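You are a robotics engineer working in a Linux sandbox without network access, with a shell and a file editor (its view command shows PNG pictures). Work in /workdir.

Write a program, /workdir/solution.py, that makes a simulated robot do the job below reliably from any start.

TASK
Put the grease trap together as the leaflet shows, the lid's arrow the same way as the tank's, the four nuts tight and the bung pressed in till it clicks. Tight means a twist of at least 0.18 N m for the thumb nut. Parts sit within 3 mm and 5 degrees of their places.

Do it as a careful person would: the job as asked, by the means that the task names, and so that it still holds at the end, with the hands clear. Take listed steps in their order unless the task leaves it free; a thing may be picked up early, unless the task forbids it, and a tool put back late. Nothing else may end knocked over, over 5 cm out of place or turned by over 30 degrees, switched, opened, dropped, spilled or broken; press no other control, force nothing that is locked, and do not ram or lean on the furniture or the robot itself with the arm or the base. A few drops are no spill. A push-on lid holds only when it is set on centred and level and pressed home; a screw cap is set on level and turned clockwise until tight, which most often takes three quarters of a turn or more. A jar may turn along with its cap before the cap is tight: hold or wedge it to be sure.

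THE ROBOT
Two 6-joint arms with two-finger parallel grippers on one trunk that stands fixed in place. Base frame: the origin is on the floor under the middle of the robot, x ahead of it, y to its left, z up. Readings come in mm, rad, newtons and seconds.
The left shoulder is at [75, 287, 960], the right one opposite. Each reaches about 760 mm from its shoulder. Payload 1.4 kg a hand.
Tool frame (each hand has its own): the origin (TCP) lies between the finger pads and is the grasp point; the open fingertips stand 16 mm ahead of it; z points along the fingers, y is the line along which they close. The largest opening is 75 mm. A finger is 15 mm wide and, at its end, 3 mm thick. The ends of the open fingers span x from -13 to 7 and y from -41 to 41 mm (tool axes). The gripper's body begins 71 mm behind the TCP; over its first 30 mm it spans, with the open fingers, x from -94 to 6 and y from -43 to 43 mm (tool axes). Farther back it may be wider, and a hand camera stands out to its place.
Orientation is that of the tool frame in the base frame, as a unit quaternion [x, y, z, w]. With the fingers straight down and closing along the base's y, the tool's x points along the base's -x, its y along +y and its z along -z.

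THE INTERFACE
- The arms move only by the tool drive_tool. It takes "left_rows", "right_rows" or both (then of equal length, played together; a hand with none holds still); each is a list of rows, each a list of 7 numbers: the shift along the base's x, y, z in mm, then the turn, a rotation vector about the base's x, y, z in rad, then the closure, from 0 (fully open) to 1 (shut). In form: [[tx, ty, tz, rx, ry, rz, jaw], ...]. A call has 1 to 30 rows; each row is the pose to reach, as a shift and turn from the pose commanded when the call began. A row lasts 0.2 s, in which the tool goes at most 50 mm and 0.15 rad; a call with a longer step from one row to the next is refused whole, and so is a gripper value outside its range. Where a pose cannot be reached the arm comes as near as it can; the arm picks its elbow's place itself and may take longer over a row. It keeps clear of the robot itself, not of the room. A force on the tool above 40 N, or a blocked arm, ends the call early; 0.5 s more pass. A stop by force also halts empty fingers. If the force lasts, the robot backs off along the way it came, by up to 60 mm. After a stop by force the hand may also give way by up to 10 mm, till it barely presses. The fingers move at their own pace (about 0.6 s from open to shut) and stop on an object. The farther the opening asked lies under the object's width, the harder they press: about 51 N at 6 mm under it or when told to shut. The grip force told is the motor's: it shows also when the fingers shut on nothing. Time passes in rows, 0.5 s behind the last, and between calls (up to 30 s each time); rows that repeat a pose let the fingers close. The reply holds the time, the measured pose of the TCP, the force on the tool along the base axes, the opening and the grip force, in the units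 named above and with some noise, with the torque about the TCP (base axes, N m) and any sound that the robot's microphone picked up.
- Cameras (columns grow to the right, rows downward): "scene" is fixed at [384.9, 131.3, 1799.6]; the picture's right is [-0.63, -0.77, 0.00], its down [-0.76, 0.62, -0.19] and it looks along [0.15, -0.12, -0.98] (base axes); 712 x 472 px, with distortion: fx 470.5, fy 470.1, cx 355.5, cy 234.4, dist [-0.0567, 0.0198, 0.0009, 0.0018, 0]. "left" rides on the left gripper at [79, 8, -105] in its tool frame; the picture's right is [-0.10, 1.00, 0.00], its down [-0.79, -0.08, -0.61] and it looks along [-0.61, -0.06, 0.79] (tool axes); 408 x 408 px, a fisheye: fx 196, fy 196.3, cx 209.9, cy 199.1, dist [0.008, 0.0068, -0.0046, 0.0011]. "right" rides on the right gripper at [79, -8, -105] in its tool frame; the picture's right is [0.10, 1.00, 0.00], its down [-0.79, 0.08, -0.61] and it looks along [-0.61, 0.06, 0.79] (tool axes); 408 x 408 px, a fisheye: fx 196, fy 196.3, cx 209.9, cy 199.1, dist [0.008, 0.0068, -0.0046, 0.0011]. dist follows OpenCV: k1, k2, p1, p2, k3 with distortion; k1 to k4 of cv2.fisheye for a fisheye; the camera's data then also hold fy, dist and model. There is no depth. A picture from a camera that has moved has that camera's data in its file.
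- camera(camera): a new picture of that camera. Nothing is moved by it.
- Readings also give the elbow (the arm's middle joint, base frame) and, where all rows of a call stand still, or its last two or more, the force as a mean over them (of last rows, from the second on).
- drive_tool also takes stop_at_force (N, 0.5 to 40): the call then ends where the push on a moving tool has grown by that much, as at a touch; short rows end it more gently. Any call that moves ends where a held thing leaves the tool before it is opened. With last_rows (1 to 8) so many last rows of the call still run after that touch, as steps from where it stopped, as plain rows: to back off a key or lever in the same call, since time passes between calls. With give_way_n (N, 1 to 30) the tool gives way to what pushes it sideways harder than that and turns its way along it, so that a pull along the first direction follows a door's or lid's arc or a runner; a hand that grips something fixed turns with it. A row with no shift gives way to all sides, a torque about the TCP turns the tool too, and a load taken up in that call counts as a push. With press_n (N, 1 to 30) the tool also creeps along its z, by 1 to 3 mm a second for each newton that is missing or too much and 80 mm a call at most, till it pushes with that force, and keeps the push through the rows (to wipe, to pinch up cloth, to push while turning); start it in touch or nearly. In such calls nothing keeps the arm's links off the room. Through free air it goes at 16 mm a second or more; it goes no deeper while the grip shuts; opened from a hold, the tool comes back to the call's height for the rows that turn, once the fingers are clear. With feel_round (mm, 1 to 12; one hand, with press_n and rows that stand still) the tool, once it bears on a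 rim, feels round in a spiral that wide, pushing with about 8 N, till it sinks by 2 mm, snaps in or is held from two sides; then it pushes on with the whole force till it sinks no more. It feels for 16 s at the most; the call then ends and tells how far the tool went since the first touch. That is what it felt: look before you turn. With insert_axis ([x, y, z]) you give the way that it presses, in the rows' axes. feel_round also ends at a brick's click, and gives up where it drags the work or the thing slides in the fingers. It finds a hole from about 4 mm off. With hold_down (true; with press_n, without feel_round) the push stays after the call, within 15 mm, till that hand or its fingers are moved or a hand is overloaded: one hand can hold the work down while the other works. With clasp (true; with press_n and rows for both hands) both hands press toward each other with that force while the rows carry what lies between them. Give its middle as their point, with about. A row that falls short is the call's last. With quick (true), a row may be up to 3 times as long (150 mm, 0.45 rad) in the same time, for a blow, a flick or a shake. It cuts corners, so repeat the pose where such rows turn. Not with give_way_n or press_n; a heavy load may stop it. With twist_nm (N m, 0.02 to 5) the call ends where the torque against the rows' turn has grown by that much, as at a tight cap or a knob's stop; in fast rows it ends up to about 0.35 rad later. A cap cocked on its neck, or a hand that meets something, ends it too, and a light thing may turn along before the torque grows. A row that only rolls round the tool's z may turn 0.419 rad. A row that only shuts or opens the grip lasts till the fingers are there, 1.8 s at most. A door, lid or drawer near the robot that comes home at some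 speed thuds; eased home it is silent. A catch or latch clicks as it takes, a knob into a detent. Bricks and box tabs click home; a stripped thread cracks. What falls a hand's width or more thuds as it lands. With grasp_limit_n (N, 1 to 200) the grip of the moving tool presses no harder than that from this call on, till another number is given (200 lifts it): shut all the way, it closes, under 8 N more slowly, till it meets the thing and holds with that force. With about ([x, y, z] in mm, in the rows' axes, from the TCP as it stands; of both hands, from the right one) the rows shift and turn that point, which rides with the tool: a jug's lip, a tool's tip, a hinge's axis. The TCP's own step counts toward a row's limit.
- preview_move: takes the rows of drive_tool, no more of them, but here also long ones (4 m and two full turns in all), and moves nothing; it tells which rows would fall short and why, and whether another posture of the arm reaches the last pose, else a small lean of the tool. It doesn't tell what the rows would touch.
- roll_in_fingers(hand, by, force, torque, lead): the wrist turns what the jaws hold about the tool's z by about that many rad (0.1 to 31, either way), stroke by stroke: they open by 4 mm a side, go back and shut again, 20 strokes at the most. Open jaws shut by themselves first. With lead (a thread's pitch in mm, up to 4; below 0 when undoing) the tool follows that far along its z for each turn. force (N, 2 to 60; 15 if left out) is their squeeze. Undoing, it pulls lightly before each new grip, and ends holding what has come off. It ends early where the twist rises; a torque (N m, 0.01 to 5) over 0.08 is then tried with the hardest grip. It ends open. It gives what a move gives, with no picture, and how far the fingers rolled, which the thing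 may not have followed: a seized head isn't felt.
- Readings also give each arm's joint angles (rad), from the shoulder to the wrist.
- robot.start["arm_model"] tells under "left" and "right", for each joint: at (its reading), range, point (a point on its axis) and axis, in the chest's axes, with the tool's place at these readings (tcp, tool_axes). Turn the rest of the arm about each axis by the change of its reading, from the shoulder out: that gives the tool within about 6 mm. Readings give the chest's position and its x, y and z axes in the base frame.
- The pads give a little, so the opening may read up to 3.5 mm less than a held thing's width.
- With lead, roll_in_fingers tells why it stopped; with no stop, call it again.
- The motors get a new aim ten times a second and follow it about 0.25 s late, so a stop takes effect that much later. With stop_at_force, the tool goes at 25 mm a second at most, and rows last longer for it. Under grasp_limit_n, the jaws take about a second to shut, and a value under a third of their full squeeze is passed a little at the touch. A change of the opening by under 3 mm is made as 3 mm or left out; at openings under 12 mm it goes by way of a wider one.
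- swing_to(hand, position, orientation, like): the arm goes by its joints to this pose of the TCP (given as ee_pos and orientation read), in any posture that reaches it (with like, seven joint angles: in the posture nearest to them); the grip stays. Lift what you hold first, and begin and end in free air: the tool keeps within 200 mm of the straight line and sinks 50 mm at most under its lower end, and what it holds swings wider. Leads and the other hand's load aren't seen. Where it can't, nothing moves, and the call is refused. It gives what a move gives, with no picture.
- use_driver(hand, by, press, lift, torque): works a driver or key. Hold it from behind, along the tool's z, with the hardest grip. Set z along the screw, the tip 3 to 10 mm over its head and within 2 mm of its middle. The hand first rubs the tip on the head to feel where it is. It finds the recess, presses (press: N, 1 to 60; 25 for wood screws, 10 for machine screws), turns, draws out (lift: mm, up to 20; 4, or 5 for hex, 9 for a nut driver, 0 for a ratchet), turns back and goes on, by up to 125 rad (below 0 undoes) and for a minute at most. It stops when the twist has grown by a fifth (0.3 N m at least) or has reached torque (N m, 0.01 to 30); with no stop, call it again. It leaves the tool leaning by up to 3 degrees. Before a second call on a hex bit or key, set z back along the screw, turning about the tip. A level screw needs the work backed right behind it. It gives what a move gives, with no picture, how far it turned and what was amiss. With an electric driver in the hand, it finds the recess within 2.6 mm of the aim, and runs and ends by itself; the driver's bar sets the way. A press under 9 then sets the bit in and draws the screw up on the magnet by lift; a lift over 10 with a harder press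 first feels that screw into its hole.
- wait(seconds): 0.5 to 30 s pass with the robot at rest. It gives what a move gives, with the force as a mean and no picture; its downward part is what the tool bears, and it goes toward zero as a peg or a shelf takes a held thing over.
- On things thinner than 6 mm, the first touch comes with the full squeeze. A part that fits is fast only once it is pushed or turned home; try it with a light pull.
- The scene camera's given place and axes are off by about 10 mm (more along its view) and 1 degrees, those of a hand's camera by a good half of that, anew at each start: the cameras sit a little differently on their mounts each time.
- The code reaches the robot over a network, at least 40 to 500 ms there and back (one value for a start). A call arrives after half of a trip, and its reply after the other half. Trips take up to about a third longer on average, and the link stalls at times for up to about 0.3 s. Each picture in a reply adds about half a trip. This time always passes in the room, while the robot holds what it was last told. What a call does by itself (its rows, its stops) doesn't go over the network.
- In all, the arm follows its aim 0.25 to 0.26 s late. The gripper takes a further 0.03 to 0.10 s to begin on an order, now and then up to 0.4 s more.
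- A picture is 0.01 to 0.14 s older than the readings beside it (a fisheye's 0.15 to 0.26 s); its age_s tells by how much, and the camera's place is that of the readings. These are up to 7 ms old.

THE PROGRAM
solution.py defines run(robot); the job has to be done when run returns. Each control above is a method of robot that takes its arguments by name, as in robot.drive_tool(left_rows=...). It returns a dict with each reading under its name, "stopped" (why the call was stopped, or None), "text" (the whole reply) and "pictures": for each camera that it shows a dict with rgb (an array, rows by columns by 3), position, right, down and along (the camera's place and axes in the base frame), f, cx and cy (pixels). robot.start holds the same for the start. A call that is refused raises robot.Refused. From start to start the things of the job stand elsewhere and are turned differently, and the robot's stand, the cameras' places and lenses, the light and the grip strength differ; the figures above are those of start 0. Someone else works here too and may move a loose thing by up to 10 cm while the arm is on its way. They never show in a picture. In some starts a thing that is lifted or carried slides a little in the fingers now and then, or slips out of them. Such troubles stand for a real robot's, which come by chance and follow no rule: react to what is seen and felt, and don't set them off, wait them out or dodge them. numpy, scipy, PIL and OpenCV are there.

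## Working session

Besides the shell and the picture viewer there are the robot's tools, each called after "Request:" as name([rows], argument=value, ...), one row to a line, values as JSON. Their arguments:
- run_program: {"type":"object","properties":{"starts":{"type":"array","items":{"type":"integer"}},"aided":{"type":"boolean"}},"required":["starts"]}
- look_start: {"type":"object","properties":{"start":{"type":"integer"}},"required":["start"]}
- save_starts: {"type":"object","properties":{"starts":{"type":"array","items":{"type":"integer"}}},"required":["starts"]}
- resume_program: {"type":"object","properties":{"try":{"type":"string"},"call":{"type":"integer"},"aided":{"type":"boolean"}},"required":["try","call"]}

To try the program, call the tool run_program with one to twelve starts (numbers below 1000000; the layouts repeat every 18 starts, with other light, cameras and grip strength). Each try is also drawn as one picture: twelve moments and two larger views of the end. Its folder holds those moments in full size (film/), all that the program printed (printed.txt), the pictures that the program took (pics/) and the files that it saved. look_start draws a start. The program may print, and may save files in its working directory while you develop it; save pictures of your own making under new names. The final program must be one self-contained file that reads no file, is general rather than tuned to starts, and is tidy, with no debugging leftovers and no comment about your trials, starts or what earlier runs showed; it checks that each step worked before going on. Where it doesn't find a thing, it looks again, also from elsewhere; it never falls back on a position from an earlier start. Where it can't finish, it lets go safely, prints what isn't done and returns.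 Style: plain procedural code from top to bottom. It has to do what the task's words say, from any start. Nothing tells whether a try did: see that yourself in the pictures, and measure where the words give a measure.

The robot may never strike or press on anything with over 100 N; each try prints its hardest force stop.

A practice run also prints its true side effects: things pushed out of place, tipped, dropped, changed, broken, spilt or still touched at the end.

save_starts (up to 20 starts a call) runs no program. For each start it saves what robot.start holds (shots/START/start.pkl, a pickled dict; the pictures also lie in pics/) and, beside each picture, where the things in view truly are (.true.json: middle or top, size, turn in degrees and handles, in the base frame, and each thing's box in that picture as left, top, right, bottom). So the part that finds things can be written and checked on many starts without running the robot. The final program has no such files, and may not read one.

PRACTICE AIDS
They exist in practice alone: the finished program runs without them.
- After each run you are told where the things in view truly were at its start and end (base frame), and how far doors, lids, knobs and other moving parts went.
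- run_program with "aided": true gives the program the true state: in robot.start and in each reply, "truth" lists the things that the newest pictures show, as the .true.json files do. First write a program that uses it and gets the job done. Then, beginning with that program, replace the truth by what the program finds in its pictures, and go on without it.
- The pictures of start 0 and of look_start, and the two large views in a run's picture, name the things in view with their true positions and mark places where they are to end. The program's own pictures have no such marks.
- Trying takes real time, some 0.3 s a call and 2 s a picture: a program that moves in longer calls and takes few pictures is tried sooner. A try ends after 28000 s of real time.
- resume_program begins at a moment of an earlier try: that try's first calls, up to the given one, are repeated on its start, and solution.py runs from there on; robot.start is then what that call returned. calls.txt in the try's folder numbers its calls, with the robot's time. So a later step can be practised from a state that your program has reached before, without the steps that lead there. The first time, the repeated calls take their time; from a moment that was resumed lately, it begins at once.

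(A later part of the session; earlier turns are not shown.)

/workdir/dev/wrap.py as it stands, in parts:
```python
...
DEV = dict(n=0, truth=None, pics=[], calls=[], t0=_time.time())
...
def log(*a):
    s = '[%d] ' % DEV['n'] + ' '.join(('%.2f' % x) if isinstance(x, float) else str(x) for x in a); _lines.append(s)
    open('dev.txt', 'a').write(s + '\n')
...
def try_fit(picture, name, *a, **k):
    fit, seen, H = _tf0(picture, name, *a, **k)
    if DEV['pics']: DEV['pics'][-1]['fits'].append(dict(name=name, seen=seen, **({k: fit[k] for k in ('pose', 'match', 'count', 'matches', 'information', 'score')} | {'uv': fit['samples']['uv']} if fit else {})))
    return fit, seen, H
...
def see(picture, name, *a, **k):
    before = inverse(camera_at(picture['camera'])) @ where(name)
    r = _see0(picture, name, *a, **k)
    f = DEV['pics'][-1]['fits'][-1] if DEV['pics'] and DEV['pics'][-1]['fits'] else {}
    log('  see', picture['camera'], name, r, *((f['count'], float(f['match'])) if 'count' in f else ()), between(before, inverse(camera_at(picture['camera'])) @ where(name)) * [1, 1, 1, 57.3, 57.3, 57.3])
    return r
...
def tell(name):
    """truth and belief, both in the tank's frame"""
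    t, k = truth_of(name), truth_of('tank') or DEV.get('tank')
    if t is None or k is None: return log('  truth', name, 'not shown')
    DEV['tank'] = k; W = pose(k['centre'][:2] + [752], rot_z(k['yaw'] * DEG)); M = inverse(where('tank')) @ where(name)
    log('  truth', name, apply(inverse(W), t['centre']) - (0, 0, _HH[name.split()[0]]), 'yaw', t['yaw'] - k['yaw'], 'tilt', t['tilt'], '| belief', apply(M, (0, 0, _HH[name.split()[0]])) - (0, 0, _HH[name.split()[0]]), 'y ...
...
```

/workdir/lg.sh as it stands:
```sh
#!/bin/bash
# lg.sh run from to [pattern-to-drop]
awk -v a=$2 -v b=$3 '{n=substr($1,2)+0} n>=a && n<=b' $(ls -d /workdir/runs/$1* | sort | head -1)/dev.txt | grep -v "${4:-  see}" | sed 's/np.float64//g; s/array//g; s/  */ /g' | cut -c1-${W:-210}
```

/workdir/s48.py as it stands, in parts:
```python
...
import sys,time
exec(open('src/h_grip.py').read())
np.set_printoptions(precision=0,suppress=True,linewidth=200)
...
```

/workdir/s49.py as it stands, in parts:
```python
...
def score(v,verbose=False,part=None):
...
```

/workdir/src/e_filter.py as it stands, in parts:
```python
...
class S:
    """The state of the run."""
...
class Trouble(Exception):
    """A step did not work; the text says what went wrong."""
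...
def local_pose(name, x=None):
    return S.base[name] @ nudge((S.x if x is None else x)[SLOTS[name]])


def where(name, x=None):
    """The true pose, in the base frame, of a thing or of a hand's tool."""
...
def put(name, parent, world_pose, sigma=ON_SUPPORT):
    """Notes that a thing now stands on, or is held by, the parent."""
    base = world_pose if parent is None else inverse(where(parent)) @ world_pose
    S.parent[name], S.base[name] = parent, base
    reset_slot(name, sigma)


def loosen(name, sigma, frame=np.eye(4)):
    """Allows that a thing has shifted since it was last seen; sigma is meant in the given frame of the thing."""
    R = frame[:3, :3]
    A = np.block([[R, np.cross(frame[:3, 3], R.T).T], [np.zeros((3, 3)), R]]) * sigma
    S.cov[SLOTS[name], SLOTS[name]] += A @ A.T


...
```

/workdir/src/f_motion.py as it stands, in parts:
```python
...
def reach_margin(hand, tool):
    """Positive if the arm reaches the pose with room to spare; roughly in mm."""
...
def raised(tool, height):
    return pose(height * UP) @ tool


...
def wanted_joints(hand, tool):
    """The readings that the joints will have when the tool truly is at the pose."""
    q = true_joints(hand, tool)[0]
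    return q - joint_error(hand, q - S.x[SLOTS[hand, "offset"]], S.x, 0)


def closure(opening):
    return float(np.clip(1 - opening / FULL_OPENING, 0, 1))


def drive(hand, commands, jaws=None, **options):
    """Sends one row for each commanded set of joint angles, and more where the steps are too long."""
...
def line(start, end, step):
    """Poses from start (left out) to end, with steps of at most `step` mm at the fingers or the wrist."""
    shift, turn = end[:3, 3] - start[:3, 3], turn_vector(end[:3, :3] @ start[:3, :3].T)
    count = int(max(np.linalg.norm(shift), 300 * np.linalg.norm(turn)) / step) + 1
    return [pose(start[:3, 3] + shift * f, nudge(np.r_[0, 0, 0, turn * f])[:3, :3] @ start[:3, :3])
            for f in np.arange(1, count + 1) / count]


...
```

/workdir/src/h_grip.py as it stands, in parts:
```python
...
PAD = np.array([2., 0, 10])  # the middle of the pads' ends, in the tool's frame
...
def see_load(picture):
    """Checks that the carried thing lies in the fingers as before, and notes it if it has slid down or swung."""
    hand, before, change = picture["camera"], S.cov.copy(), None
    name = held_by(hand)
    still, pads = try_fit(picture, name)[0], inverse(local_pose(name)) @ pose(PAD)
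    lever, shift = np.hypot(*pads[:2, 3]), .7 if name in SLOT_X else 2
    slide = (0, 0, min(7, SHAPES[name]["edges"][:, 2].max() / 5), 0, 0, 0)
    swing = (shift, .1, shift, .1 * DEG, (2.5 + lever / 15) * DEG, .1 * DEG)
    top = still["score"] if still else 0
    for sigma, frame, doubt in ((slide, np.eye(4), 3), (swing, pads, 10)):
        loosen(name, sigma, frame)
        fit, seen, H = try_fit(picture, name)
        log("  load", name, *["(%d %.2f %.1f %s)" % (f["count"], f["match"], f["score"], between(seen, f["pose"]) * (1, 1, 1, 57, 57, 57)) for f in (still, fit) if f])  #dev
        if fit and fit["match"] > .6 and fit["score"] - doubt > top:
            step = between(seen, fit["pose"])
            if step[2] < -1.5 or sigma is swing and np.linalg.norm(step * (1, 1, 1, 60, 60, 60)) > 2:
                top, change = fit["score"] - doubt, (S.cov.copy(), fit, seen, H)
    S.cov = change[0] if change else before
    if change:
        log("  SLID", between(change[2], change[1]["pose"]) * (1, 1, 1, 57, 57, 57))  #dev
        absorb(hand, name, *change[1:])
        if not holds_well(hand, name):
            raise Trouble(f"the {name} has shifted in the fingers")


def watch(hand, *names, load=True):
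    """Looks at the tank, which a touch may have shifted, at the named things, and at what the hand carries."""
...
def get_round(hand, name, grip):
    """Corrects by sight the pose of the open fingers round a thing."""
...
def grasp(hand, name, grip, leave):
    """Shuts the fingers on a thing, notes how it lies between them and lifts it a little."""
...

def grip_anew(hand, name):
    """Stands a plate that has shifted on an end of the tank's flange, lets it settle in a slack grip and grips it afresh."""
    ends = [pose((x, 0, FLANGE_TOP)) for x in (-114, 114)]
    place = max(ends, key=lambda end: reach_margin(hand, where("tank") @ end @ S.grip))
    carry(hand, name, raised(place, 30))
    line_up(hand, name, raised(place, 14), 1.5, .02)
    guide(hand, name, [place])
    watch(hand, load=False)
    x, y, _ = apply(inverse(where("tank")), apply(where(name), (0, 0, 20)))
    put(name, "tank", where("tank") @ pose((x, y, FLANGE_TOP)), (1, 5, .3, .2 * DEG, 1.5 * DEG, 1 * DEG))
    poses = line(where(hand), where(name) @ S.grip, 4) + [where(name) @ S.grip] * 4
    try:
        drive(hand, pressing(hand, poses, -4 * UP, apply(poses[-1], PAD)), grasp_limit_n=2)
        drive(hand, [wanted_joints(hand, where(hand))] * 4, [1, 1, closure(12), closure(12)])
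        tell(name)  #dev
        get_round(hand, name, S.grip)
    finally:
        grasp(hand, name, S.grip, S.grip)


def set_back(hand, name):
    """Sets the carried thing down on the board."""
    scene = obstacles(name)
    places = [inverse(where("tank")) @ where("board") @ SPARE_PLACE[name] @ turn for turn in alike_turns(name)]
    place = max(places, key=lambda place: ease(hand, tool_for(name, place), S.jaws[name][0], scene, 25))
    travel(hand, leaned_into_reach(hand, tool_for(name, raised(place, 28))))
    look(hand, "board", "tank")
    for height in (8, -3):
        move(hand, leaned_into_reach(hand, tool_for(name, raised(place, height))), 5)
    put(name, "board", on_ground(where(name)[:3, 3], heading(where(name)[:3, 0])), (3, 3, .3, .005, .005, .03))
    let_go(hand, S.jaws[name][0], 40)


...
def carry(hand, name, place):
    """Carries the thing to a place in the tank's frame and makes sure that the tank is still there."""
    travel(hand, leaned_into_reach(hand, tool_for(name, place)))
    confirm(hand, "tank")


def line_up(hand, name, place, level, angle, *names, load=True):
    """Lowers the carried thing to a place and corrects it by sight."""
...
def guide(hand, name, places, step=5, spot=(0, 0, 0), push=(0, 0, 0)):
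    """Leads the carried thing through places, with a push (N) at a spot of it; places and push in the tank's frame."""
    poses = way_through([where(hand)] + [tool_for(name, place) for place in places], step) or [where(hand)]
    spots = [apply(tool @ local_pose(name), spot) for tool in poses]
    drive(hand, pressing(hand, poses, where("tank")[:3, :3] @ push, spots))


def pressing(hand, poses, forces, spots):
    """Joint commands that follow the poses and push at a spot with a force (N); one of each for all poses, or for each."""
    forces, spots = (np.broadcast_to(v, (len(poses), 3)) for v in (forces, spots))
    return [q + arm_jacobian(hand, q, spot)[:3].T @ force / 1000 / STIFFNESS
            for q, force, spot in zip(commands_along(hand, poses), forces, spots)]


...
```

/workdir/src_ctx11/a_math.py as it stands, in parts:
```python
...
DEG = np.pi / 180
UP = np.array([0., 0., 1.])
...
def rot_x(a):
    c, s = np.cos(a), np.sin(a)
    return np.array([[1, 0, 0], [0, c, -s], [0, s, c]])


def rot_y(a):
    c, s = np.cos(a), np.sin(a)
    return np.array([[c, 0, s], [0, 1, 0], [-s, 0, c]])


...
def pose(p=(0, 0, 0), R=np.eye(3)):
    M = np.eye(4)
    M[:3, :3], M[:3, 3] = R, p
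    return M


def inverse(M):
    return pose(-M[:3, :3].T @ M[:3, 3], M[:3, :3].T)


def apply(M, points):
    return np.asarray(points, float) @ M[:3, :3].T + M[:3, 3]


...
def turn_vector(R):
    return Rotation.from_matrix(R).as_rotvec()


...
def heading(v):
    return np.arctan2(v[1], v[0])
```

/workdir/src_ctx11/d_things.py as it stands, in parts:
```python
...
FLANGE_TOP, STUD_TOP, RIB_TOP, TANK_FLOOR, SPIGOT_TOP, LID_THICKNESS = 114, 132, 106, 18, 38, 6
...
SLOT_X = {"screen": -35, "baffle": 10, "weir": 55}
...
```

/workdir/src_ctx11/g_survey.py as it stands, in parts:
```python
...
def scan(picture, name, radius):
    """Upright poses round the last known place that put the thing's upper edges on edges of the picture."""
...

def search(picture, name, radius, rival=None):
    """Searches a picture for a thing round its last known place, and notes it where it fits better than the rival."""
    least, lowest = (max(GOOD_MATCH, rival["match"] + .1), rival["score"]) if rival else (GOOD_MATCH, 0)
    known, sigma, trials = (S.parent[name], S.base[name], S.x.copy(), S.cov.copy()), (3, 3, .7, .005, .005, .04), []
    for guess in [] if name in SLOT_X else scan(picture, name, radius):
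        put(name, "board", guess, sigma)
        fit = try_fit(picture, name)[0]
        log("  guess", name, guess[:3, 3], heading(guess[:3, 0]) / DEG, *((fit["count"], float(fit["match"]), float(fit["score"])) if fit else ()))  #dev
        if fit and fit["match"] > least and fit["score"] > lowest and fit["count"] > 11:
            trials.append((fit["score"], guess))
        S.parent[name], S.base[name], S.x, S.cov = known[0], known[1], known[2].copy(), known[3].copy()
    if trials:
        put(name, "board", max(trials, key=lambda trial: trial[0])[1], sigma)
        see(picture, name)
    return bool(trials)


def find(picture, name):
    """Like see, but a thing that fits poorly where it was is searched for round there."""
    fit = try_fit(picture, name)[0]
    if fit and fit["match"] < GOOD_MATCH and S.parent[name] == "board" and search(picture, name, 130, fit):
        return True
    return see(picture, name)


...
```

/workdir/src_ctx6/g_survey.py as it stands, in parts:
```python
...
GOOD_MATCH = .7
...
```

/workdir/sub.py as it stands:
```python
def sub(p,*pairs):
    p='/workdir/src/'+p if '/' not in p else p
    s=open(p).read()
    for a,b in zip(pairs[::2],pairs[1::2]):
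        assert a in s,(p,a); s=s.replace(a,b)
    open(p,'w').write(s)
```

```bash
cd /workdir && python3 - <<'E'
from sub import sub
s=open('src/g_survey.py').read()
a=s.index('def search(');b=s.index('def find(picture')
s=s[:a]+'''def best_guess(picture, name, parent, guesses, sigma, least, lowest):
    """Notes a thing at the guessed pose that fits best, if any has the least match and the lowest score."""
    known, trials = (S.parent[name], S.base[name], S.x.copy(), S.cov.copy()), []
    for guess in guesses:
        put(name, parent, guess, sigma)
        fit = try_fit(picture, name)[0]
        log("  guess", name, guess[:3, 3], heading(guess[:3, 0]) / DEG, *((fit["count"], float(fit["match"]), float(fit["score"])) if fit else ()))  #dev
        if fit and fit["match"] > least and fit["score"] > lowest and fit["count"] > 11:
            trials.append((fit["score"], guess))
        S.parent[name], S.base[name], S.x, S.cov = known[0], known[1], known[2].copy(), known[3].copy()
    if trials:
        put(name, parent, max(trials, key=lambda trial: trial[0])[1], sigma)
        see(picture, name)
    return bool(trials)


def search(picture, name, radius, rival=None):
    """Searches a picture for a thing round its last known place, and notes it where it fits better than the rival."""
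    least, lowest = (max(GOOD_MATCH, rival["match"] + .1), rival["score"]) if rival else (GOOD_MATCH, 0)
    guesses = [] if name in SLOT_X else scan(picture, name, radius)
    return best_guess(picture, name, "board", guesses, (3, 3, .7, .005, .005, .04), least, lowest)


'''+s[b:]
open('src/g_survey.py','w').write(s)
sub('h_grip.py','''    lever, shift = np.hypot(*pads[:2, 3]), .7 if name in SLOT_X else 2
''','''    if name in SLOT_X and still and still["match"] < .68:
        hanging = [raised(where(name) @ pads @ pose(R=rot_y(angle * DEG)) @ inverse(pads), -12) for angle in range(-36, 37, 12)]
        if best_guess(picture, name, hand, hanging, (4, 6, 6, 4 * DEG, 3 * DEG, 2 * DEG), .66, still["score"] + 15):
            raise Trouble(f"the {name} hangs loosely in the fingers")
    lever, shift = np.hypot(*pads[:2, 3]), .7 if name in SLOT_X else 2
''')
s=open('src/h_grip.py').read()
a=s.index('def grip_anew(');b=s.index('def set_back(')
s=s[:a]+'''def grip_anew(hand, name):
    """Stands a plate that has shifted on an end of the tank's flange, lowest corner first, and grips it afresh."""
    ends = [pose((x, 0, FLANGE_TOP)) for x in (-115, 115)]
    end = max(ends, key=lambda end: reach_margin(hand, where("tank") @ end @ S.grip))
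    slant = S.grip @ local_pose(name)
    corner = min(np.array([(0, -60.8, 0), (0, 60.8, 0)]), key=lambda corner: apply(slant, corner)[2])
    place = end @ pose(corner, rot_x(turn_vector(slant[:3, :3])[0] / 2)) @ pose(-corner)
    carry(hand, name, raised(place, 30))
    loosen(name, (2, 2, 2, DEG, 2 * DEG, DEG))
    line_up(hand, name, raised(place, 14), 1.5, .02, name, load=False)
    guide(hand, name, [place])
    watch(hand, load=False)
    x, y, _ = apply(inverse(where("tank")) @ where(name), corner) - corner
    put(name, "tank", where("tank") @ pose((x, y, FLANGE_TOP)), (1.5, 8, .3, .2 * DEG, 1.5 * DEG, 1.5 * DEG))
    poses = line(where(hand), where(name) @ S.grip, 4) + [where(name) @ S.grip] * 4
    try:
        drive(hand, pressing(hand, poses, -4 * UP, apply(poses[-1], PAD)), grasp_limit_n=2)
        drive(hand, [wanted_joints(hand, where(hand))] * 4, [1, 1, closure(12), closure(12)])
        tell(name)  #dev
        get_round(hand, name, S.grip)
    finally:
        grasp(hand, name, S.grip, S.grip)


'''+s[b:]
open('src/h_grip.py','w').write(s)
E
ls runs/056_start140/ck*; cat build.py | head -30; sed -n 66,82p dev/wrap.py
```

```text
runs/056_start140/ck_0.pkl
runs/056_start140/ck_105.pkl
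runs/056_start140/ck_144.pkl
runs/056_start140/ck_46.pkl
runs/056_start140/ck_68.pkl
runs/056_start140/ck_75.pkl
"""build.py final | build.py dev/x.py [run call]"""
import sys,glob,base64,zlib
src=''.join(open(f).read() for f in sorted(glob.glob('/workdir/src/[a-z]_*.py')))
if sys.argv[1]=='final':
    src=''.join(l for l in src.splitlines(True) if not l.rstrip().endswith('#dev'))
else:
    src+=open('/workdir/dev/wrap.py').read()+open(sys.argv[1]).read()
    if len(sys.argv)>2:
        d=sorted(glob.glob('/workdir/runs/%s*'%sys.argv[2]))[0];print(d)
        src+='\nRESUME=(%d,%r)\n'%(int(sys.argv[3]),base64.b64encode(zlib.compress(open(d+'/ck_%s.pkl'%sys.argv[3],'rb').read())).decode())
    src+='\nrun=_dev_run(run)\n'
open('/workdir/solution.py','w').write(src);compile(src,'s','exec')
        log('end real=%.0f' % (_time.time() - DEV['t0']))
        _pk.dump(dict(pics=DEV['pics'], calls=DEV['calls']), open('log.pkl', 'wb'))
    return run
def rd(hand): 
    r=S.reply;return 'F',np.array(r[hand+'_contact_force']),'T',np.array(r[hand+'_wrist_torque'])*100,'open',r[hand+'_opening'],'grip',r[hand+'_finger_force'],'lag',trailing(hand)*1e3
def rel(name,to='tank'):
    M=inverse(where(to))@where(name);return M[:3,3],'tilt',np.arctan2(M[:2,2],M[2,2])/DEG
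_att0=attempt
def attempt(what,*a):
    S.step=what; r=_att0(what,*a)
    if DEV.get('stop')==what: raise SystemExit
    return r
_ck0=checkpoint
def checkpoint(label):
    S.done=label.startswith('done '); _ck0(label)
    DEV['nt']=DEV.get('nt',0)+label.startswith('trouble')
    if DEV.get('stop')==label or DEV['nt']>=DEV.get('troubles',99): raise SystemExit
```

```bash
cd /workdir && python3 - <<'E'
from sub import sub
sub('h_grip.py','rot_x(turn_vector(slant[:3, :3])[0] / 2))','rot_x(turn_vector(slant[:3, :3])[0]))')
E
cat > dev/held.py <<'E'
DEV['troubles']=4; DEV['stop']='done screen'
_take0=take
def take(name,styles,goal,rise):
    if not DEV.get('took'):
        DEV['took']=1; S.errand=(goal,rise); return S.parent[name]
    return _take0(name,styles,goal,rise)
E
python3 build.py dev/held.py 056_start140 75
```

```text
/workdir/runs/056_start140
```

Request:
resume_program(try="056_start140", call=75, aided=true)

```text
start 140: the program ran to its end; ended at 172 s after 51 calls; force stops 0; side effects: none; picture: runs/057_start140/film.png
truly, at the start (base frame, mm): grease trap tank middle [472.0, 393.0, 818.0], turned -37.0 degrees; perforated screen middle [719.0, 240.0, 797.0], turned -37.0 degrees; arched baffle middle [638.0, 299.0, 798.0], turned -37.0 degrees; low weir middle [679.0, 270.0, 788.0], turned -37.0 degrees; crumb strainer middle [575.0, 171.0, 798.0], turned 53.0 degrees; outlet pipe middle [663.0, 106.0, 792.0], turned -37.0 degrees; trap lid middle [236.0, 516.0, 768.0], turned 53.0 degrees; thumb nut middle [284.0, 350.0, 761.0], turned -37.0 degrees; thumb nut middle [332.0, 314.0, 761.0], turned -37.0 degrees; thumb nut middle [380.0, 278.0, 761.0], turned -37.0 degrees; thumb nut middle [428.0, 242.0, 761.0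], turned -37.0 degrees; inspection bung middle [476.0, 207.0, 765.0], turned -37.0 degrees; white parts board middle [447.0, 360.0, 754.0], turned -37.0 degrees; tart middle [200.0, 741.0, 754.0], turned -168.0 degrees; grease trap leaflet middle [646.0, 622.0, 873.0], turned -40.0 degrees
truly, at the end (base frame, mm): grease trap tank middle [472.0, 393.0, 818.0], turned -37.0 degrees; perforated screen middle [444.0, 415.0, 815.0], turned -36.0 degrees; arched baffle middle [638.0, 299.0, 798.0], turned -37.0 degrees; low weir middle [679.0, 269.0, 788.0], turned -37.0 degrees; crumb strainer middle [570.0, 172.0, 798.0], turned 54.0 degrees; outlet pipe middle [663.0, 106.0, 792.0], turned -37.0 degrees; trap lid middle [236.0, 516.0, 768.0], turned 53.0 degrees; thumb nut middle [284.0, 350.0, 761.0], turned -37.0 degrees; thumb nut middle [332.0, 314.0, 761.0], turned -37.0 degrees; thumb nut middle [380.0, 278.0, 761.0], turned -37.0 degrees; thumb nut middle [428.0, 242.0, 761.0], turned -37.0 degrees; inspection bung middle [476.0, 207.0, 765.0], turned -37.0 degrees; white parts board middle [447.0, 360.0, 754.0], turned -37.0 degrees; grease trap leaflet middle [646.0, 622.0, 873.0], turned -40.0 degrees; tart middle [200.0, 741.0, 754.0], turned -168.0 degrees
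screen: the screen hangs loosely in the fingers
EXC SystemExit()
```

```bash
cd /workdir && cat > lf.sh <<'E'
#!/bin/bash
W=${W:-200} /workdir/lg.sh $1 $2 $3 "^ \|  see\|  load\|trace\|guess${4:+\\|$4}" | grep -v "^$" | sed 's/ T \[.*open/ open/; s/ lag .*//; s/\.00//g'
E
chmod +x lf.sh; ./lf.sh 057_start140 75 140 | head -50
```

```text
[79] TROUBLE screen the screen hangs loosely in the fingers
[79] == trouble screen t=109 real=48
[80] holds 43.45 -10.20 -381
[83] truth screen [110.2 21.7 162. ] yaw 1 tilt 37 | belief [112.2 43.8 169.9] yaw 0.1 tilt 40.0
[85] truth screen [110. 20.2 147. ] yaw 1 tilt 37 | belief [111.5 42.2 155.4] yaw 0.2 tilt 40.2
[87] truth screen [113.6 20.5 148. ] yaw 1 tilt 37 | belief [115.3 42.1 155.2] yaw -0.3 tilt 40.3
[89] truth screen [113. 21.3 138. ] yaw 1 tilt 37 | belief [115.1 43.4 145.7] yaw -0.1 tilt 39.9
[91] truth screen [113. 21.3 138. ] yaw 1 tilt 37 | belief [115.4 0.3 114. ] yaw -0.0 tilt 0.0
[92] closing in [-8.8 1.8 -4.5 0.2 -1.3 -1.1] F [-2.1 1.4 1. ] open 11.90 grip 0.10
[97] closing in [ 0.4 0. -0.8 0.9 -0.2 0.1] F [-1. 1.8 0.1] open 11.90 grip 0.10
[97] closed in [ 0.4 0. -0.8 0.9 -0.2 0.1]
[98] shut F [ 0.2 -1.1 1.1] open 2.40 grip 53.80
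[99] lifted 0 24.80 [ 0.9 -0.7 1.5 0. -0.1 -0. ] F [-0.3 0.1 -3.1] open 2.40 grip 54.30
[102] truth screen [-39.4 -5.9 147. ] yaw 0 tilt 10 | belief [-38.7 -3.7 149. ] yaw 0.2 tilt 9.8
[104] truth screen [-40.2 -6.5 125. ] yaw 0 tilt 10 | belief [-37.8 -5.4 126.9] yaw 0.3 tilt 9.8
[107] truth screen [-36.4 -4.9 128. ] yaw 0 tilt 10 | belief [-34.3 -3.9 129.4] yaw -0.1 tilt 10.1
[112] truth screen [-37. -4.1 128. ] yaw 0 tilt 10 | belief [-34.9 -3.8 129.8] yaw -0.0 tilt 10.2
[118] truth screen [-35.8 -0.7 81. ] yaw 0 tilt 0 | belief [-34.4 1.1 82.4] yaw -0.1 tilt 0.6
[118] in slot [ 0.9 -59. 64.4 1.2 61. 64.3] F [-0.2 -0.5 0.4] open 2.40 grip 54.20
[120] truth screen [-35.8 -0.7 41. ] yaw 0 tilt 1 | belief [-34.4 0.5 41.7] yaw -0.1 tilt 1.1
[120] down 22 0 [ 1.5 23.7 0. ] F [ 1. -1.3 1.1] open 2.40 grip 54.20
[124] crept 1.78
[126] truth screen [-35.6 0.7 18. ] yaw 1 tilt 0 | belief [-35.1 0.1 19.1] yaw 0.0 tilt 0.0
[126] left True [0.1 1.1 0. ]
[126] == done screen t=172 real=95
[126] EXC Traceback (most recent call last):
[126] end real=95
```

```bash
cd /workdir && cp -r src src_ctx12 && wc -l src/*.py && cat dev/full.py && cat build.py && python3 build.py dev/full.py && ls runs | tail -5
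```

```text
    72 src/a_math.py
   103 src/b_shapes.py
   164 src/c_vision.py
   206 src/d_things.py
   238 src/e_filter.py
   232 src/f_motion.py
   202 src/g_survey.py
   483 src/h_grip.py
   447 src/i_steps.py
  2147 total
DEV['troubles']=7
"""build.py final | build.py dev/x.py [run call]"""
import sys,glob,base64,zlib
src=''.join(open(f).read() for f in sorted(glob.glob('/workdir/src/[a-z]_*.py')))
if sys.argv[1]=='final':
    src=''.join(l for l in src.splitlines(True) if not l.rstrip().endswith('#dev'))
else:
    src+=open('/workdir/dev/wrap.py').read()+open(sys.argv[1]).read()
    if len(sys.argv)>2:
        d=sorted(glob.glob('/workdir/runs/%s*'%sys.argv[2]))[0];print(d)
        src+='\nRESUME=(%d,%r)\n'%(int(sys.argv[3]),base64.b64encode(zlib.compress(open(d+'/ck_%s.pkl'%sys.argv[3],'rb').read())).decode())
    src+='\nrun=_dev_run(run)\n'
open('/workdir/solution.py','w').write(src);compile(src,'s','exec')
054_start140
055_start140
056_start122
056_start140
057_start140
```

```bash
cd /workdir && cat src/i_steps.py
```

```text
# ---------------------------------------------------------------- bringing the far studs within reach

def turn_left_to(axes):
    """The angle by which the tank has yet to turn to have the given axes."""
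    return turn_vector(axes @ where("tank")[:3, :3].T)[2]


def swing_tank(k, turn):
    """Pinches near stud k and slides that end of the tank round the other end, by an angle."""
    point, pivot = np.array([*STUDS[k], STUD_TOP - 4.5]), np.array([-.65 * STUDS[k][0], 0, 0])
    end = where("tank") @ pose(pivot, rot_z(turn)) @ pose(-pivot)
    way = np.sign(turn) * unit(np.cross(UP, point - 2 * pivot))
    options = []
    for hand in HANDS:
        bearing = heading(point - apply(inverse(where("tank")), shoulder(hand)))
        for tilt in range(15, 41, 5):
            grip = pose((*STUDS[k], 0)) @ grip_above(STUD_TOP - 9.5, tilt * DEG, bearing)
            options.append((min(ease(hand, M @ grip, 30, {}, 30) for M in (where("tank"), end)) - .1 * tilt, hand, grip))
    _, hand, grip = max(options, key=lambda option: option[0])
    close_in(hand, "tank", grip, 30, 22)
    set_jaws(hand, 0, HARDEST)
    log("stud", *rd(hand))  #dev
    if not 2 < S.opening[hand] < 9:
        raise Trouble("the stud is not in the fingers")
    grip, force = inverse(where("tank")) @ where(hand), 6.5
    for _ in range(30):
        if np.sign(turn) * turn_left_to(end[:3, :3]) < 1.6 * DEG or force > 17 or S.opening[hand] < 2:
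            break
        at, push = apply(where("tank"), point), where("tank")[:3, :3] @ way
        tool, before = pose(8 * push) @ where("tank") @ grip, apply(where(hand), PAD)
        drive(hand, pressing(hand, [tool] * 2, force * push, at))
        shift, arm = (apply(where(hand), PAD) - before) * (1, 1, 0), np.cross(UP, at - where("tank")[:3, 3])
        slide = np.linalg.solve(np.eye(3) + np.outer(arm, arm) / 100 ** 2, shift)
        guess = on_ground(where("tank")[:3, 3] + slide, heading(where("tank")[:3, 0]) + arm @ slide / 100 ** 2)
        spread = 1 + .3 * np.linalg.norm(shift)
        put("tank", "board", guess, (spread, spread, .5, .005, .005, spread / 120))
        look(hand, "tank", *{"lid"} & {*riders("tank")}, "board")
        moved = (apply(where("tank"), point) - at) @ push
        force += 1.2 if moved < 2.5 else -1 if moved > 12 else 0
        log("drag", force, shift, moved, turn_left_to(end[:3, :3]) / DEG, *rel("tank", "board"), [truth_of("tank")[k] for k in ("centre", "yaw", "tilt")], *rd(hand))  #dev
    loosen("tank", (1, 1, 0, 0, 0, .5 * DEG))
    let_go(hand, 30, 30)
    watch(hand, "board")


def draw_near(k):
    """If no hand can work at far stud k, draws that end of the tank toward the robot."""
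    for _ in range(3):
        stud = apply(where("tank"), (*STUDS[k], 0))
        far = min(np.linalg.norm((stud - apply(base_error(hand, S.x), shoulder(hand)))[:2]) for hand in HANDS)
        log("far", k, float(far))  #dev
        if far < 606:
            return
        S.first_axes.setdefault(k, where("tank")[:3, :3])
        swing_tank(3 - k, -np.sign(STUDS[k][0]) * ((far - 585) / 230 + DEG))
    raise Trouble("a far stud stays out of reach")


def push_back(k):
    """Slides the end of the tank that was drawn near back to where it stood."""
    for _ in range(3 if S.setbacks < 4 else 0):
        turn = turn_left_to(S.first_axes[k]) if k in S.first_axes else 0
        if abs(turn) < 7 * DEG:
            return
        swing_tank(3 - k, turn)
    print("The tank may not be quite back where it stood.")


# ---------------------------------------------------------------- the steps of the leaflet

def fit_plate(name):
    """Sets the plate's near corner into its slot, then the far one, and slides it down, rocking it if it jams."""
    def corner_at(y, z, slant):
        return pose((SLOT_X[name], y, z), rot_x(slant * DEG)) @ pose((0, 60.8, 0))

    goal = GOAL[name]
    styles = [(grip_at((0, y, PLATE_HEIGHT[name] - depth), tilt * DEG, 90 * DEG), .05 * tilt - .15 * y - .4 * depth)
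              for tilt in range(16, 77, 4) for y in (0, -15, -30, -42, -50) for depth in (15, 21)]
    hand = take(name, styles, goal, 105)
    near, far = (0, -60, 0), (0, 60, 0)
    carry(hand, name, corner_at(-55, FLANGE_TOP + 28, 10))
    line_up(hand, name, corner_at(-55, FLANGE_TOP + 6, 10), .8, .012)
    trace(name)  #dev
    guide(hand, name, [corner_at(-56, RIB_TOP, 10)], 4)
    trace(name)  #dev
    jiggle(hand, name, corner_at(-56, RIB_TOP - 2, 10), near, 2, 2, rows=14, push=(0, -1, 0))
    trace(name)  #dev
    guide(hand, name, [corner_at(-60, RIB_TOP - 10, 10), corner_at(-61, RIB_TOP - 10, 4.5)], 4, near, (0, -2, -1))
    trace(name)  #dev
    jiggle(hand, name, corner_at(-61, RIB_TOP - 10, 3), far, 1.5, 2, rows=14, push=(0, -2, 0))
    trace(name)  #dev
    guide(hand, name, [corner_at(-61, RIB_TOP - 14, 0), corner_at(-61, RIB_TOP - 23, 0)], 4)
    trace(name)  #dev
    watch(hand, load=False)
    corners = apply(inverse(where("tank") @ goal) @ where(name), [near, far])
    log("in slot", corners.ravel(), *rd(hand))  #dev
    if abs(corners[:, 0]).max() > 3.3 or corners[:, 2].max() > 80:
        raise Trouble(f"the {name} does not enter its slot")
    short = stop_short(name, tool_for(name, goal), obstacles(name))
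    for force in (0, 2, 3, 4):
        middle, drop = where(name) @ pose((0, 0, 25)), short - off(name, goal)[1]
        rocks = force * DEG * np.sin(np.arange(1, 17 if force else 9) * np.pi / 4)
        poses = [raised(middle @ pose(R=rot_x(rock)) @ inverse(middle) @ where(hand), drop * min(k / 8, 1))
                 for k, rock in enumerate(rocks, 1)]
        drive(hand, pressing(hand, poses, -force * UP, middle[:3, 3]))
        watch(hand, load=False)
        log("down", short, force, np.array(off(name, goal)), *rd(hand))  #dev
        if off(name, goal)[1] < short + 5:
            break
    if off(name, goal)[1] > short + 22:
        raise Trouble(f"the {name} does not slide down its slot")
    leave_thing(hand, name)
    check_inside(hand, name, goal, (.5, .7, 2 + short / 3, .5 * DEG, .5 * DEG, .4 * DEG))


def leave_strainer(hand, name, level):
    """Lowers the strainer as far as the hand can go, centres it in its chamber and lets it slide to the floor."""
    short, middle = max(stop_short(name, tool_for(name, GOAL[name]), obstacles(name)), 4), (0, 0, 30)
    guide(hand, name, [raised(GOAL[name], short)], 8)
    for _ in range(5):
        watch(hand, load=False)
        if off(name, GOAL[name])[1] > short + 14:
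            raise Trouble("the strainer does not go down into the tank")
        aim = tool_for(name, raised(GOAL[name], short))
        if miss(hand, aim, apply(local_pose(name), middle))[0] < level:
            break
        settle(hand, aim, .7 * level, 2, .012, apply(local_pose(name), middle), 2)
    log(short, *rd(hand))  #dev
    leave_thing(hand, name)
    check_inside(hand, name, GOAL[name], (2, 2, 1.5, .5 * DEG, .5 * DEG, 1 * DEG), level=8)


def fit_strainer(name):
    """Takes the strainer by its rim and lowers it into the inlet's chamber."""
    goal = GOAL[name]
    hand = take(name, [(grip_at((0, 0, 81), tilt * DEG), .05 * tilt) for tilt in range(0, 56, 5)], goal, 105)
    carry(hand, name, raised(goal, 122))
    line_up(hand, name, raised(goal, 104), 1, .015)
    guide(hand, name, [raised(goal, 55)], 8)
    watch(hand)
    if off(name, goal)[1] > 69:
        raise Trouble("the strainer does not go into the tank")
    leave_strainer(hand, name, 1.5)


def centre_strainer(name):
    """Unless the strainer has landed right in the middle of its chamber, sets it there by its handle."""
    if S.setbacks == 0 and off(name, GOAL[name])[0] < 1:
        return
    S.jaws[name] = JAWS_ON_HANDLE
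    styles = [(grip_at((0, 0, 83), tilt * DEG, 90 * DEG), .05 * tilt) for tilt in range(0, 56, 5)]
    hand = take(name, styles, GOAL[name], 30)
    if off(name, GOAL[name])[0] > 10:
        carry(hand, name, raised(GOAL[name], 122))
    leave_strainer(hand, name, .9)
    if off(name, GOAL[name])[0] > 1.5 + .2 * S.setbacks:
        raise Trouble("the strainer stands aside of its place")


def fit_pipe(name):
    """Lowers the pipe into the outlet's chamber and works it onto the spigot."""
    goal = GOAL[name]
    styles = [(grip_at((0, 0, z), tilt * DEG), .05 * tilt + .4 * (z - 60)) for tilt in range(0, 56, 5) for z in (60, 66, 72)]
    hand = take(name, styles, goal, 105)
    carry(hand, name, raised(goal, 120))
    watch(hand)
    guide(hand, name, [raised(goal, 105), raised(goal, 45)], 8)
    line_up(hand, name, raised(goal, 26), .5, .02, load=False)
    guide(hand, name, [raised(goal, 12)], 4)
    for k in range(5):
        watch(hand, load=False)
        if off(name, goal)[1] < 16.5:
            break
        jiggle(hand, name, raised(goal, 16), (0, 0, 0), 2, 1.5 + .6 * k, rows=20)
    else:
        raise Trouble("the pipe does not go onto its spigot")
    guide(hand, name, [raised(goal, -3)], 4)
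    drive(hand, pressing(hand, [tool_for(name, goal)] * 2, -4 * UP, where(name)[:3, 3]))
    watch(hand, load=False)
    leave_thing(hand, name)
    check_seat(hand, name, goal, level=5)


def stud_depths():
    """How far each stud has entered the lid."""
    return STUD_TOP - apply(inverse(where("tank")) @ where("lid"), np.c_[STUDS, np.zeros(4)])[:, 2]


def thread_lid(hand):
    """Works the slanted lid onto one stud, then onto its neighbour, then onto the other two."""
    def slanted(spot, pitch, roll):
        return pose(np.add(spot, STUD_TOP * UP), rot_y(pitch * DEG) @ rot_x(roll * DEG)) @ pose(np.negative(spot))

    stages = [((*STUDS[0], 0), -1.5, -3, 2, 0), ((*STUDS[1], 0), -1.5, -4, 2, .005), ((0, -74, 0), 0, -2.5, 3, .005)]
    place = raised(slanted(*stages[0][:3]), 4)
    move(hand, tool_for("lid", place), 7)
    watch(hand)
    settle(hand, tool_for("lid", place), .8, 2, .012, apply(local_pose("lid"), stages[0][0]))
    failures = [0, 0, 0]
    while max(failures) < 5:
        depth = stud_depths()
        log("depths", depth, *rel("lid"))  #dev
        if depth.min() > 3.5:
            return
        k = 0 if depth[0] < 3 else 1 if depth[1] < 3 else 2
        spot, pitch, roll, force, turn = stages[k]
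        stray = pose(np.r_[RANDOM.normal(0, 1, 2) * min(failures[k], 1), 0])
        jiggle(hand, "lid", stray @ slanted(spot, pitch, roll), spot, force, 2.5 + .4 * failures[k], turn)
        failures[k] += 1
        watch(hand)
    raise Trouble("the lid does not go over the studs")


def fit_lid(name):
    draw_near(0)
    goal = GOAL[name]
    styles = [(grip_at((-.5 * tilt * np.cos(bearing), 0, 16), tilt * DEG, bearing), .15 * tilt)
              for tilt in range(0, 51, 5) for bearing in BOTH_WAYS]
    hand = take(name, styles, goal, 30)
    carry(hand, name, pose((0, -65, STUD_TOP + 16)))
    watch(hand)
    move(hand, leaned_into_reach(hand, tool_for(name, pose((0, 0, STUD_TOP + 14)))), 10)
    thread_lid(hand)
    for _ in range(4):
        jiggle(hand, name, goal, (0, 0, 0), 4, 1, rows=10)
        watch(hand)
        log(stud_depths())  #dev
        if stud_depths().min() > 15.5:
            break
    else:
        raise Trouble("the lid does not come down on the tank")
    leave_thing(hand, name)
    check_seat(hand, name, goal, level=3, height=3)


def stroke_range(hand, name):
    """The tilt and the first and last bearing of the widest clockwise stroke round a nut on its stud."""
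    centre, scene = raised(where(name), -nut_gap(name))[:3, 3], obstacles(name)
    bearings = heading(centre - shoulder(hand)) + np.arange(-70, 71, 5) * DEG
    options = [(-999, 0, 0, 0)]
    for tilt in np.arange(10, 46, 5) * DEG:
        first = None
        for bearing in bearings:
            tool = pose(centre) @ grip_at((0, 0, 11.5), tilt, bearing)
            free = min(reach_margin(hand, tool), reach_margin(hand, raised(tool, 20))) > -2 and hand_room(tool, 40, scene) > 2
            first = None if not free else bearing if first is None else first
            if free:
                options.append((bearing - first - .6 * tilt - 6 * max(tilt - 40 * DEG, 0), tilt, bearing, first))
    _, tilt, first, last = max(options)
    log("stroke", tilt / DEG, (first - bearings[14]) / DEG, (last - bearings[14]) / DEG)  #dev
    if first - last < 20 * DEG:
        raise Trouble(f"the {hand} hand has no room to turn the nut")
    return tilt, first, last


def nut_gap(name):
    """How high a nut stands above the lid."""
    return local_pose(name)[2, 3] - FLANGE_TOP - LID_THICKNESS


def twist(hand):
    """The clockwise torque (N m) at the pads: the mean of the reading and of what the last two joints' lag tells."""
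    tool, points, axes = arm_chain(hand, S.q[hand])
    spoke = apply(tool, PAD) - points[5]
    share = axes[4:] @ spoke / abs(spoke[2])
    by_lag = (share * trailing(hand)[4:] - abs(share) * FRICTION[4:]) @ STIFFNESS[4:]
    return (by_lag + S.reply[hand + "_wrist_torque"][2] - FRICTION[5] * STIFFNESS[5]) / 2


def stroke(start, end, step):
    """The bearings of a stroke's rows, with a gentle start and stop."""
    count = int(abs(end - start) / step) + 1
    return start + (end - start) * np.r_[np.arange(count) + .5, count] / count


def screw_down(hand, name):
    """Runs the nut down with light, quick strokes, then tightens it with firm ones, shorter once it resists."""
    def tool_at(bearing):
        return pose(where(name)[:3, 3]) @ grip_at((0, 0, 11.5), tilt, bearing)

    tilt, first, last = stroke_range(hand, name)
    travel(hand, raised(tool_at(first), 22), 40)
    watch(hand, "lid", name)
    move(hand, tool_at(first), 8)
    turned, firm, resisted = 0, False, []
    while turned < 12 * 2 * np.pi and len(resisted) < 8:
        loosen(name, (0, 0, .4, 0, 0, 0))
        shown = watch(hand, "lid", name)[name]
        settle(hand, tool_at(first), 2, 2, .04, PAD, 2)
        firm = firm or nut_gap(name) < .4
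        end = max(last, first - (30 if resisted else 75 if firm else 180) * DEG)
        poses = [tool_at(bearing) for bearing in stroke(first, end, .1 if firm else .3)]
        commands = pressing(hand, poses, -2 * UP, where(name)[:3, 3])
        drive(hand, [arm_joints(hand, S.aim[hand])[0]] + commands, [1] * (len(poses) + 1),
              quick=True, grasp_limit_n=40 if firm else 10)
        turned, torque = turned + first - end, twist(hand)
        log("turned", turned / 6.283, firm, float(torque), S.reply[hand + "_wrist_torque"][2], float(nut_gap(name)), np.array(miss(hand, tool_at(end))), *rd(hand)[4:])  #dev
        tell(name)  #dev
        if not in_fingers(hand, name):
            if not shown:
                put(name, hand, where(name))
            raise Trouble("the nut is not in the fingers")
        if firm and torque > .15:
            resisted.append(torque)
        if len(resisted) > 2 and max(resisted) > .22:
            print(f"{name}: tightened with {max(resisted):.2f} N m")
            return let_go(hand, 40, 30)
        firm = firm or torque > .1 and nut_gap(name) < 3.5
        if nut_gap(name) > .5:
            S.base[name] = raised(S.base[name], -THREAD_PITCH * (first - end) / (2 * np.pi))
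        poses = [tool_at(bearing) for bearing in stroke(end, first, .33)]
        drive(hand, [wanted_joints(hand, tool_at(end))] + commands_along(hand, poses), [closure(40)] * (len(poses) + 1), quick=True)
    raise Trouble("the nut does not get tight")


def nut_on(k):
    stud = pose((*STUDS[k], 0))
    return next((nut for nut in NUTS if S.parent[nut] == "tank" and off(nut, stud)[0] < 8), None)


def set_nut(k):
    """Takes the handiest free nut and works it onto stud k."""
    stud = pose((*STUDS[k], STUD_TOP))
    styles = [(grip_above(4, tilt * DEG), .1 * tilt + max(tilt - 40, 0)) for tilt in (0, 10, 20, 25, 30, 35, 40, 45)]
    free = [nut for nut in NUTS if S.parent[nut] in HANDS] or sorted({*NUTS} - {*map(nut_on, range(4))})
    name = max(free, key=lambda nut: len(free) == 1 or choose_grip(nut, styles, raised(stud, -7), 25)[0])
    hand = take(name, styles, raised(stud, -7), 25)
    carry(hand, name, raised(stud, 22))
    line_up(hand, name, raised(stud, 4), .6, .02, "lid")
    for n in range(5):
        depth = min(off(name, stud)[1], 0) - 1.5
        jiggle(hand, name, raised(stud, depth), (0, 0, 0), 1.5, 2 + .4 * n, rows=20)
        watch(hand, "lid")
        level, above, _ = off(name, stud)
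        log("on stud", float(level), float(above), *rd(hand))  #dev
        if above < -4 or level > 5:
            break
    if not -11 < above < -4 or level > 5:
        raise Trouble("the nut does not find its stud")
    leave_thing(hand, name, 22)
    put(name, "tank", where("tank") @ raised(stud, above), (.6, .6, 1.2, .7 * DEG, .7 * DEG, .7 * DEG))
    check_seat(hand, name, raised(stud, -7), level=4)
    checkpoint("nut placed %d" % k)  #dev


def fit_nut(k):
    if k < 2:
        draw_near(k)
    if not nut_on(k):
        set_nut(k)
    screw_down(S.working, nut_on(k))


def press_home(hand, name, place):
    """Presses the bung down harder and harder while it sinks; tells whether it has snapped in."""
    heights = []
    for force in (1, 5, 9, 12, 14, 16, 18, 20, 22, 24):
        drive(hand, pressing(hand, [tool_for(name, raised(place, 1))] * 2, -force * UP, where(name)[:3, 3]))
        if S.reply.get("heard"):
            return True
        watch(hand, "lid", load=False)
        heights.append(off(name, place)[1])
        log("press", force, np.array(off(name, place)), *rd(hand))  #dev
        if force > 13 and heights[1] - heights[-1] < 1.2:
            break
    return heights[1] - heights[-1] > 4.2


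def fit_bung(name):
    """Sets the bung on its hole and presses it in; if it does not give, tries again a little aside."""
    goal = local_pose("lid") @ pose((BUNG_HOLE_X, 0, LID_THICKNESS - BUNG_PLUG))
    styles = [(grip_above(13, tilt * DEG), .15 * tilt) for tilt in range(0, 41, 5)]
    hand = take(name, styles, goal, 30)
    carry(hand, name, raised(goal, 32))
    for k in range(7):
        place = goal @ pose(rot_z(2.5 * k) @ (2.4 * min(k, 1), 0, 0))
        place = place @ pose(DEV.get('bung_off', (0, 0, 0)))  #dev
        line_up(hand, name, raised(place, 10), .5, .02, "lid")
        if press_home(hand, name, place):
            break
        move(hand, raised(where(hand), 9), 4)
    else:
        raise Trouble("the bung does not click in")
    leave_thing(hand, name, 25)
    put(name, "tank", where("tank") @ goal, (1, 1, 1.5, 1 * DEG, 1 * DEG, 1 * DEG))
    check_seat(hand, name, goal, level=4)


# ---------------------------------------------------------------- the job

def find_kit(picture):
    """Finds the board; if the arms hide it, they make way and the scene camera looks again."""
    if find_board(picture):
        return
    for hand in HANDS:
        bearing = SIDE[hand] * 1.2
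        tool = pose(shoulder(hand) + rot_z(bearing) @ (230, 0, 120), tool_axes(bearing, 0))
        drive(hand, commands_along(hand, line(where(hand), raised(where(hand), 70), 25)))
        drive(hand, commands_along(hand, arc(hand, where(hand), tool, 25)))
        if find_board(snapshot("scene")):
            return
    raise Trouble("the parts board is not to be seen")


def attempt(what, step, argument):
    """Does a step; after trouble it makes things safe and begins the step again."""
    for setbacks in range(8):
        S.setbacks = setbacks
        try:
            step(argument)
            checkpoint("done " + what)  #dev
            return True
        except Trouble as trouble:
            print(f"{what}: {trouble}")
            log("TROUBLE", what, trouble)  #dev
            checkpoint("trouble " + what)  #dev
        try:
            recover()
        except Trouble as trouble:
            print(f"{what}: {trouble}")
            log("TROUBLE in recover", what, trouble)  #dev
    return False


def finish(hand):
    """Sets down whatever is still held and takes the hand away."""
    if held_by(hand):
        set_back(hand, held_by(hand))
    park(hand)


def run(robot):
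    steps = [("finding the kit", find_kit, begin(robot)), ("bringing the tank within reach", draw_near, 0),
             *[(name, fit_plate, name) for name in SLOT_X],
             ("strainer", fit_strainer, "strainer"), ("centring the strainer", centre_strainer, "strainer"),
             ("pipe", fit_pipe, "pipe"), ("lid", fit_lid, "lid"),
             ("far left nut", fit_nut, 0), ("sliding the tank's left end back", push_back, 0),
             ("far right nut", fit_nut, 1), ("sliding the tank's right end back", push_back, 1),
             ("near right nut", fit_nut, 2), ("near left nut", fit_nut, 3), ("bung", fit_bung, "bung")]
    steps = steps[resumed_at(robot, steps):]  #dev
    while steps and attempt(*steps[0]):
        steps.pop(0)
    if S.working:
        attempt("clearing the hands", finish, S.working)
    print("Not done: " + ", ".join(step[0] for step in steps) if steps else "The grease trap is put together.")
```

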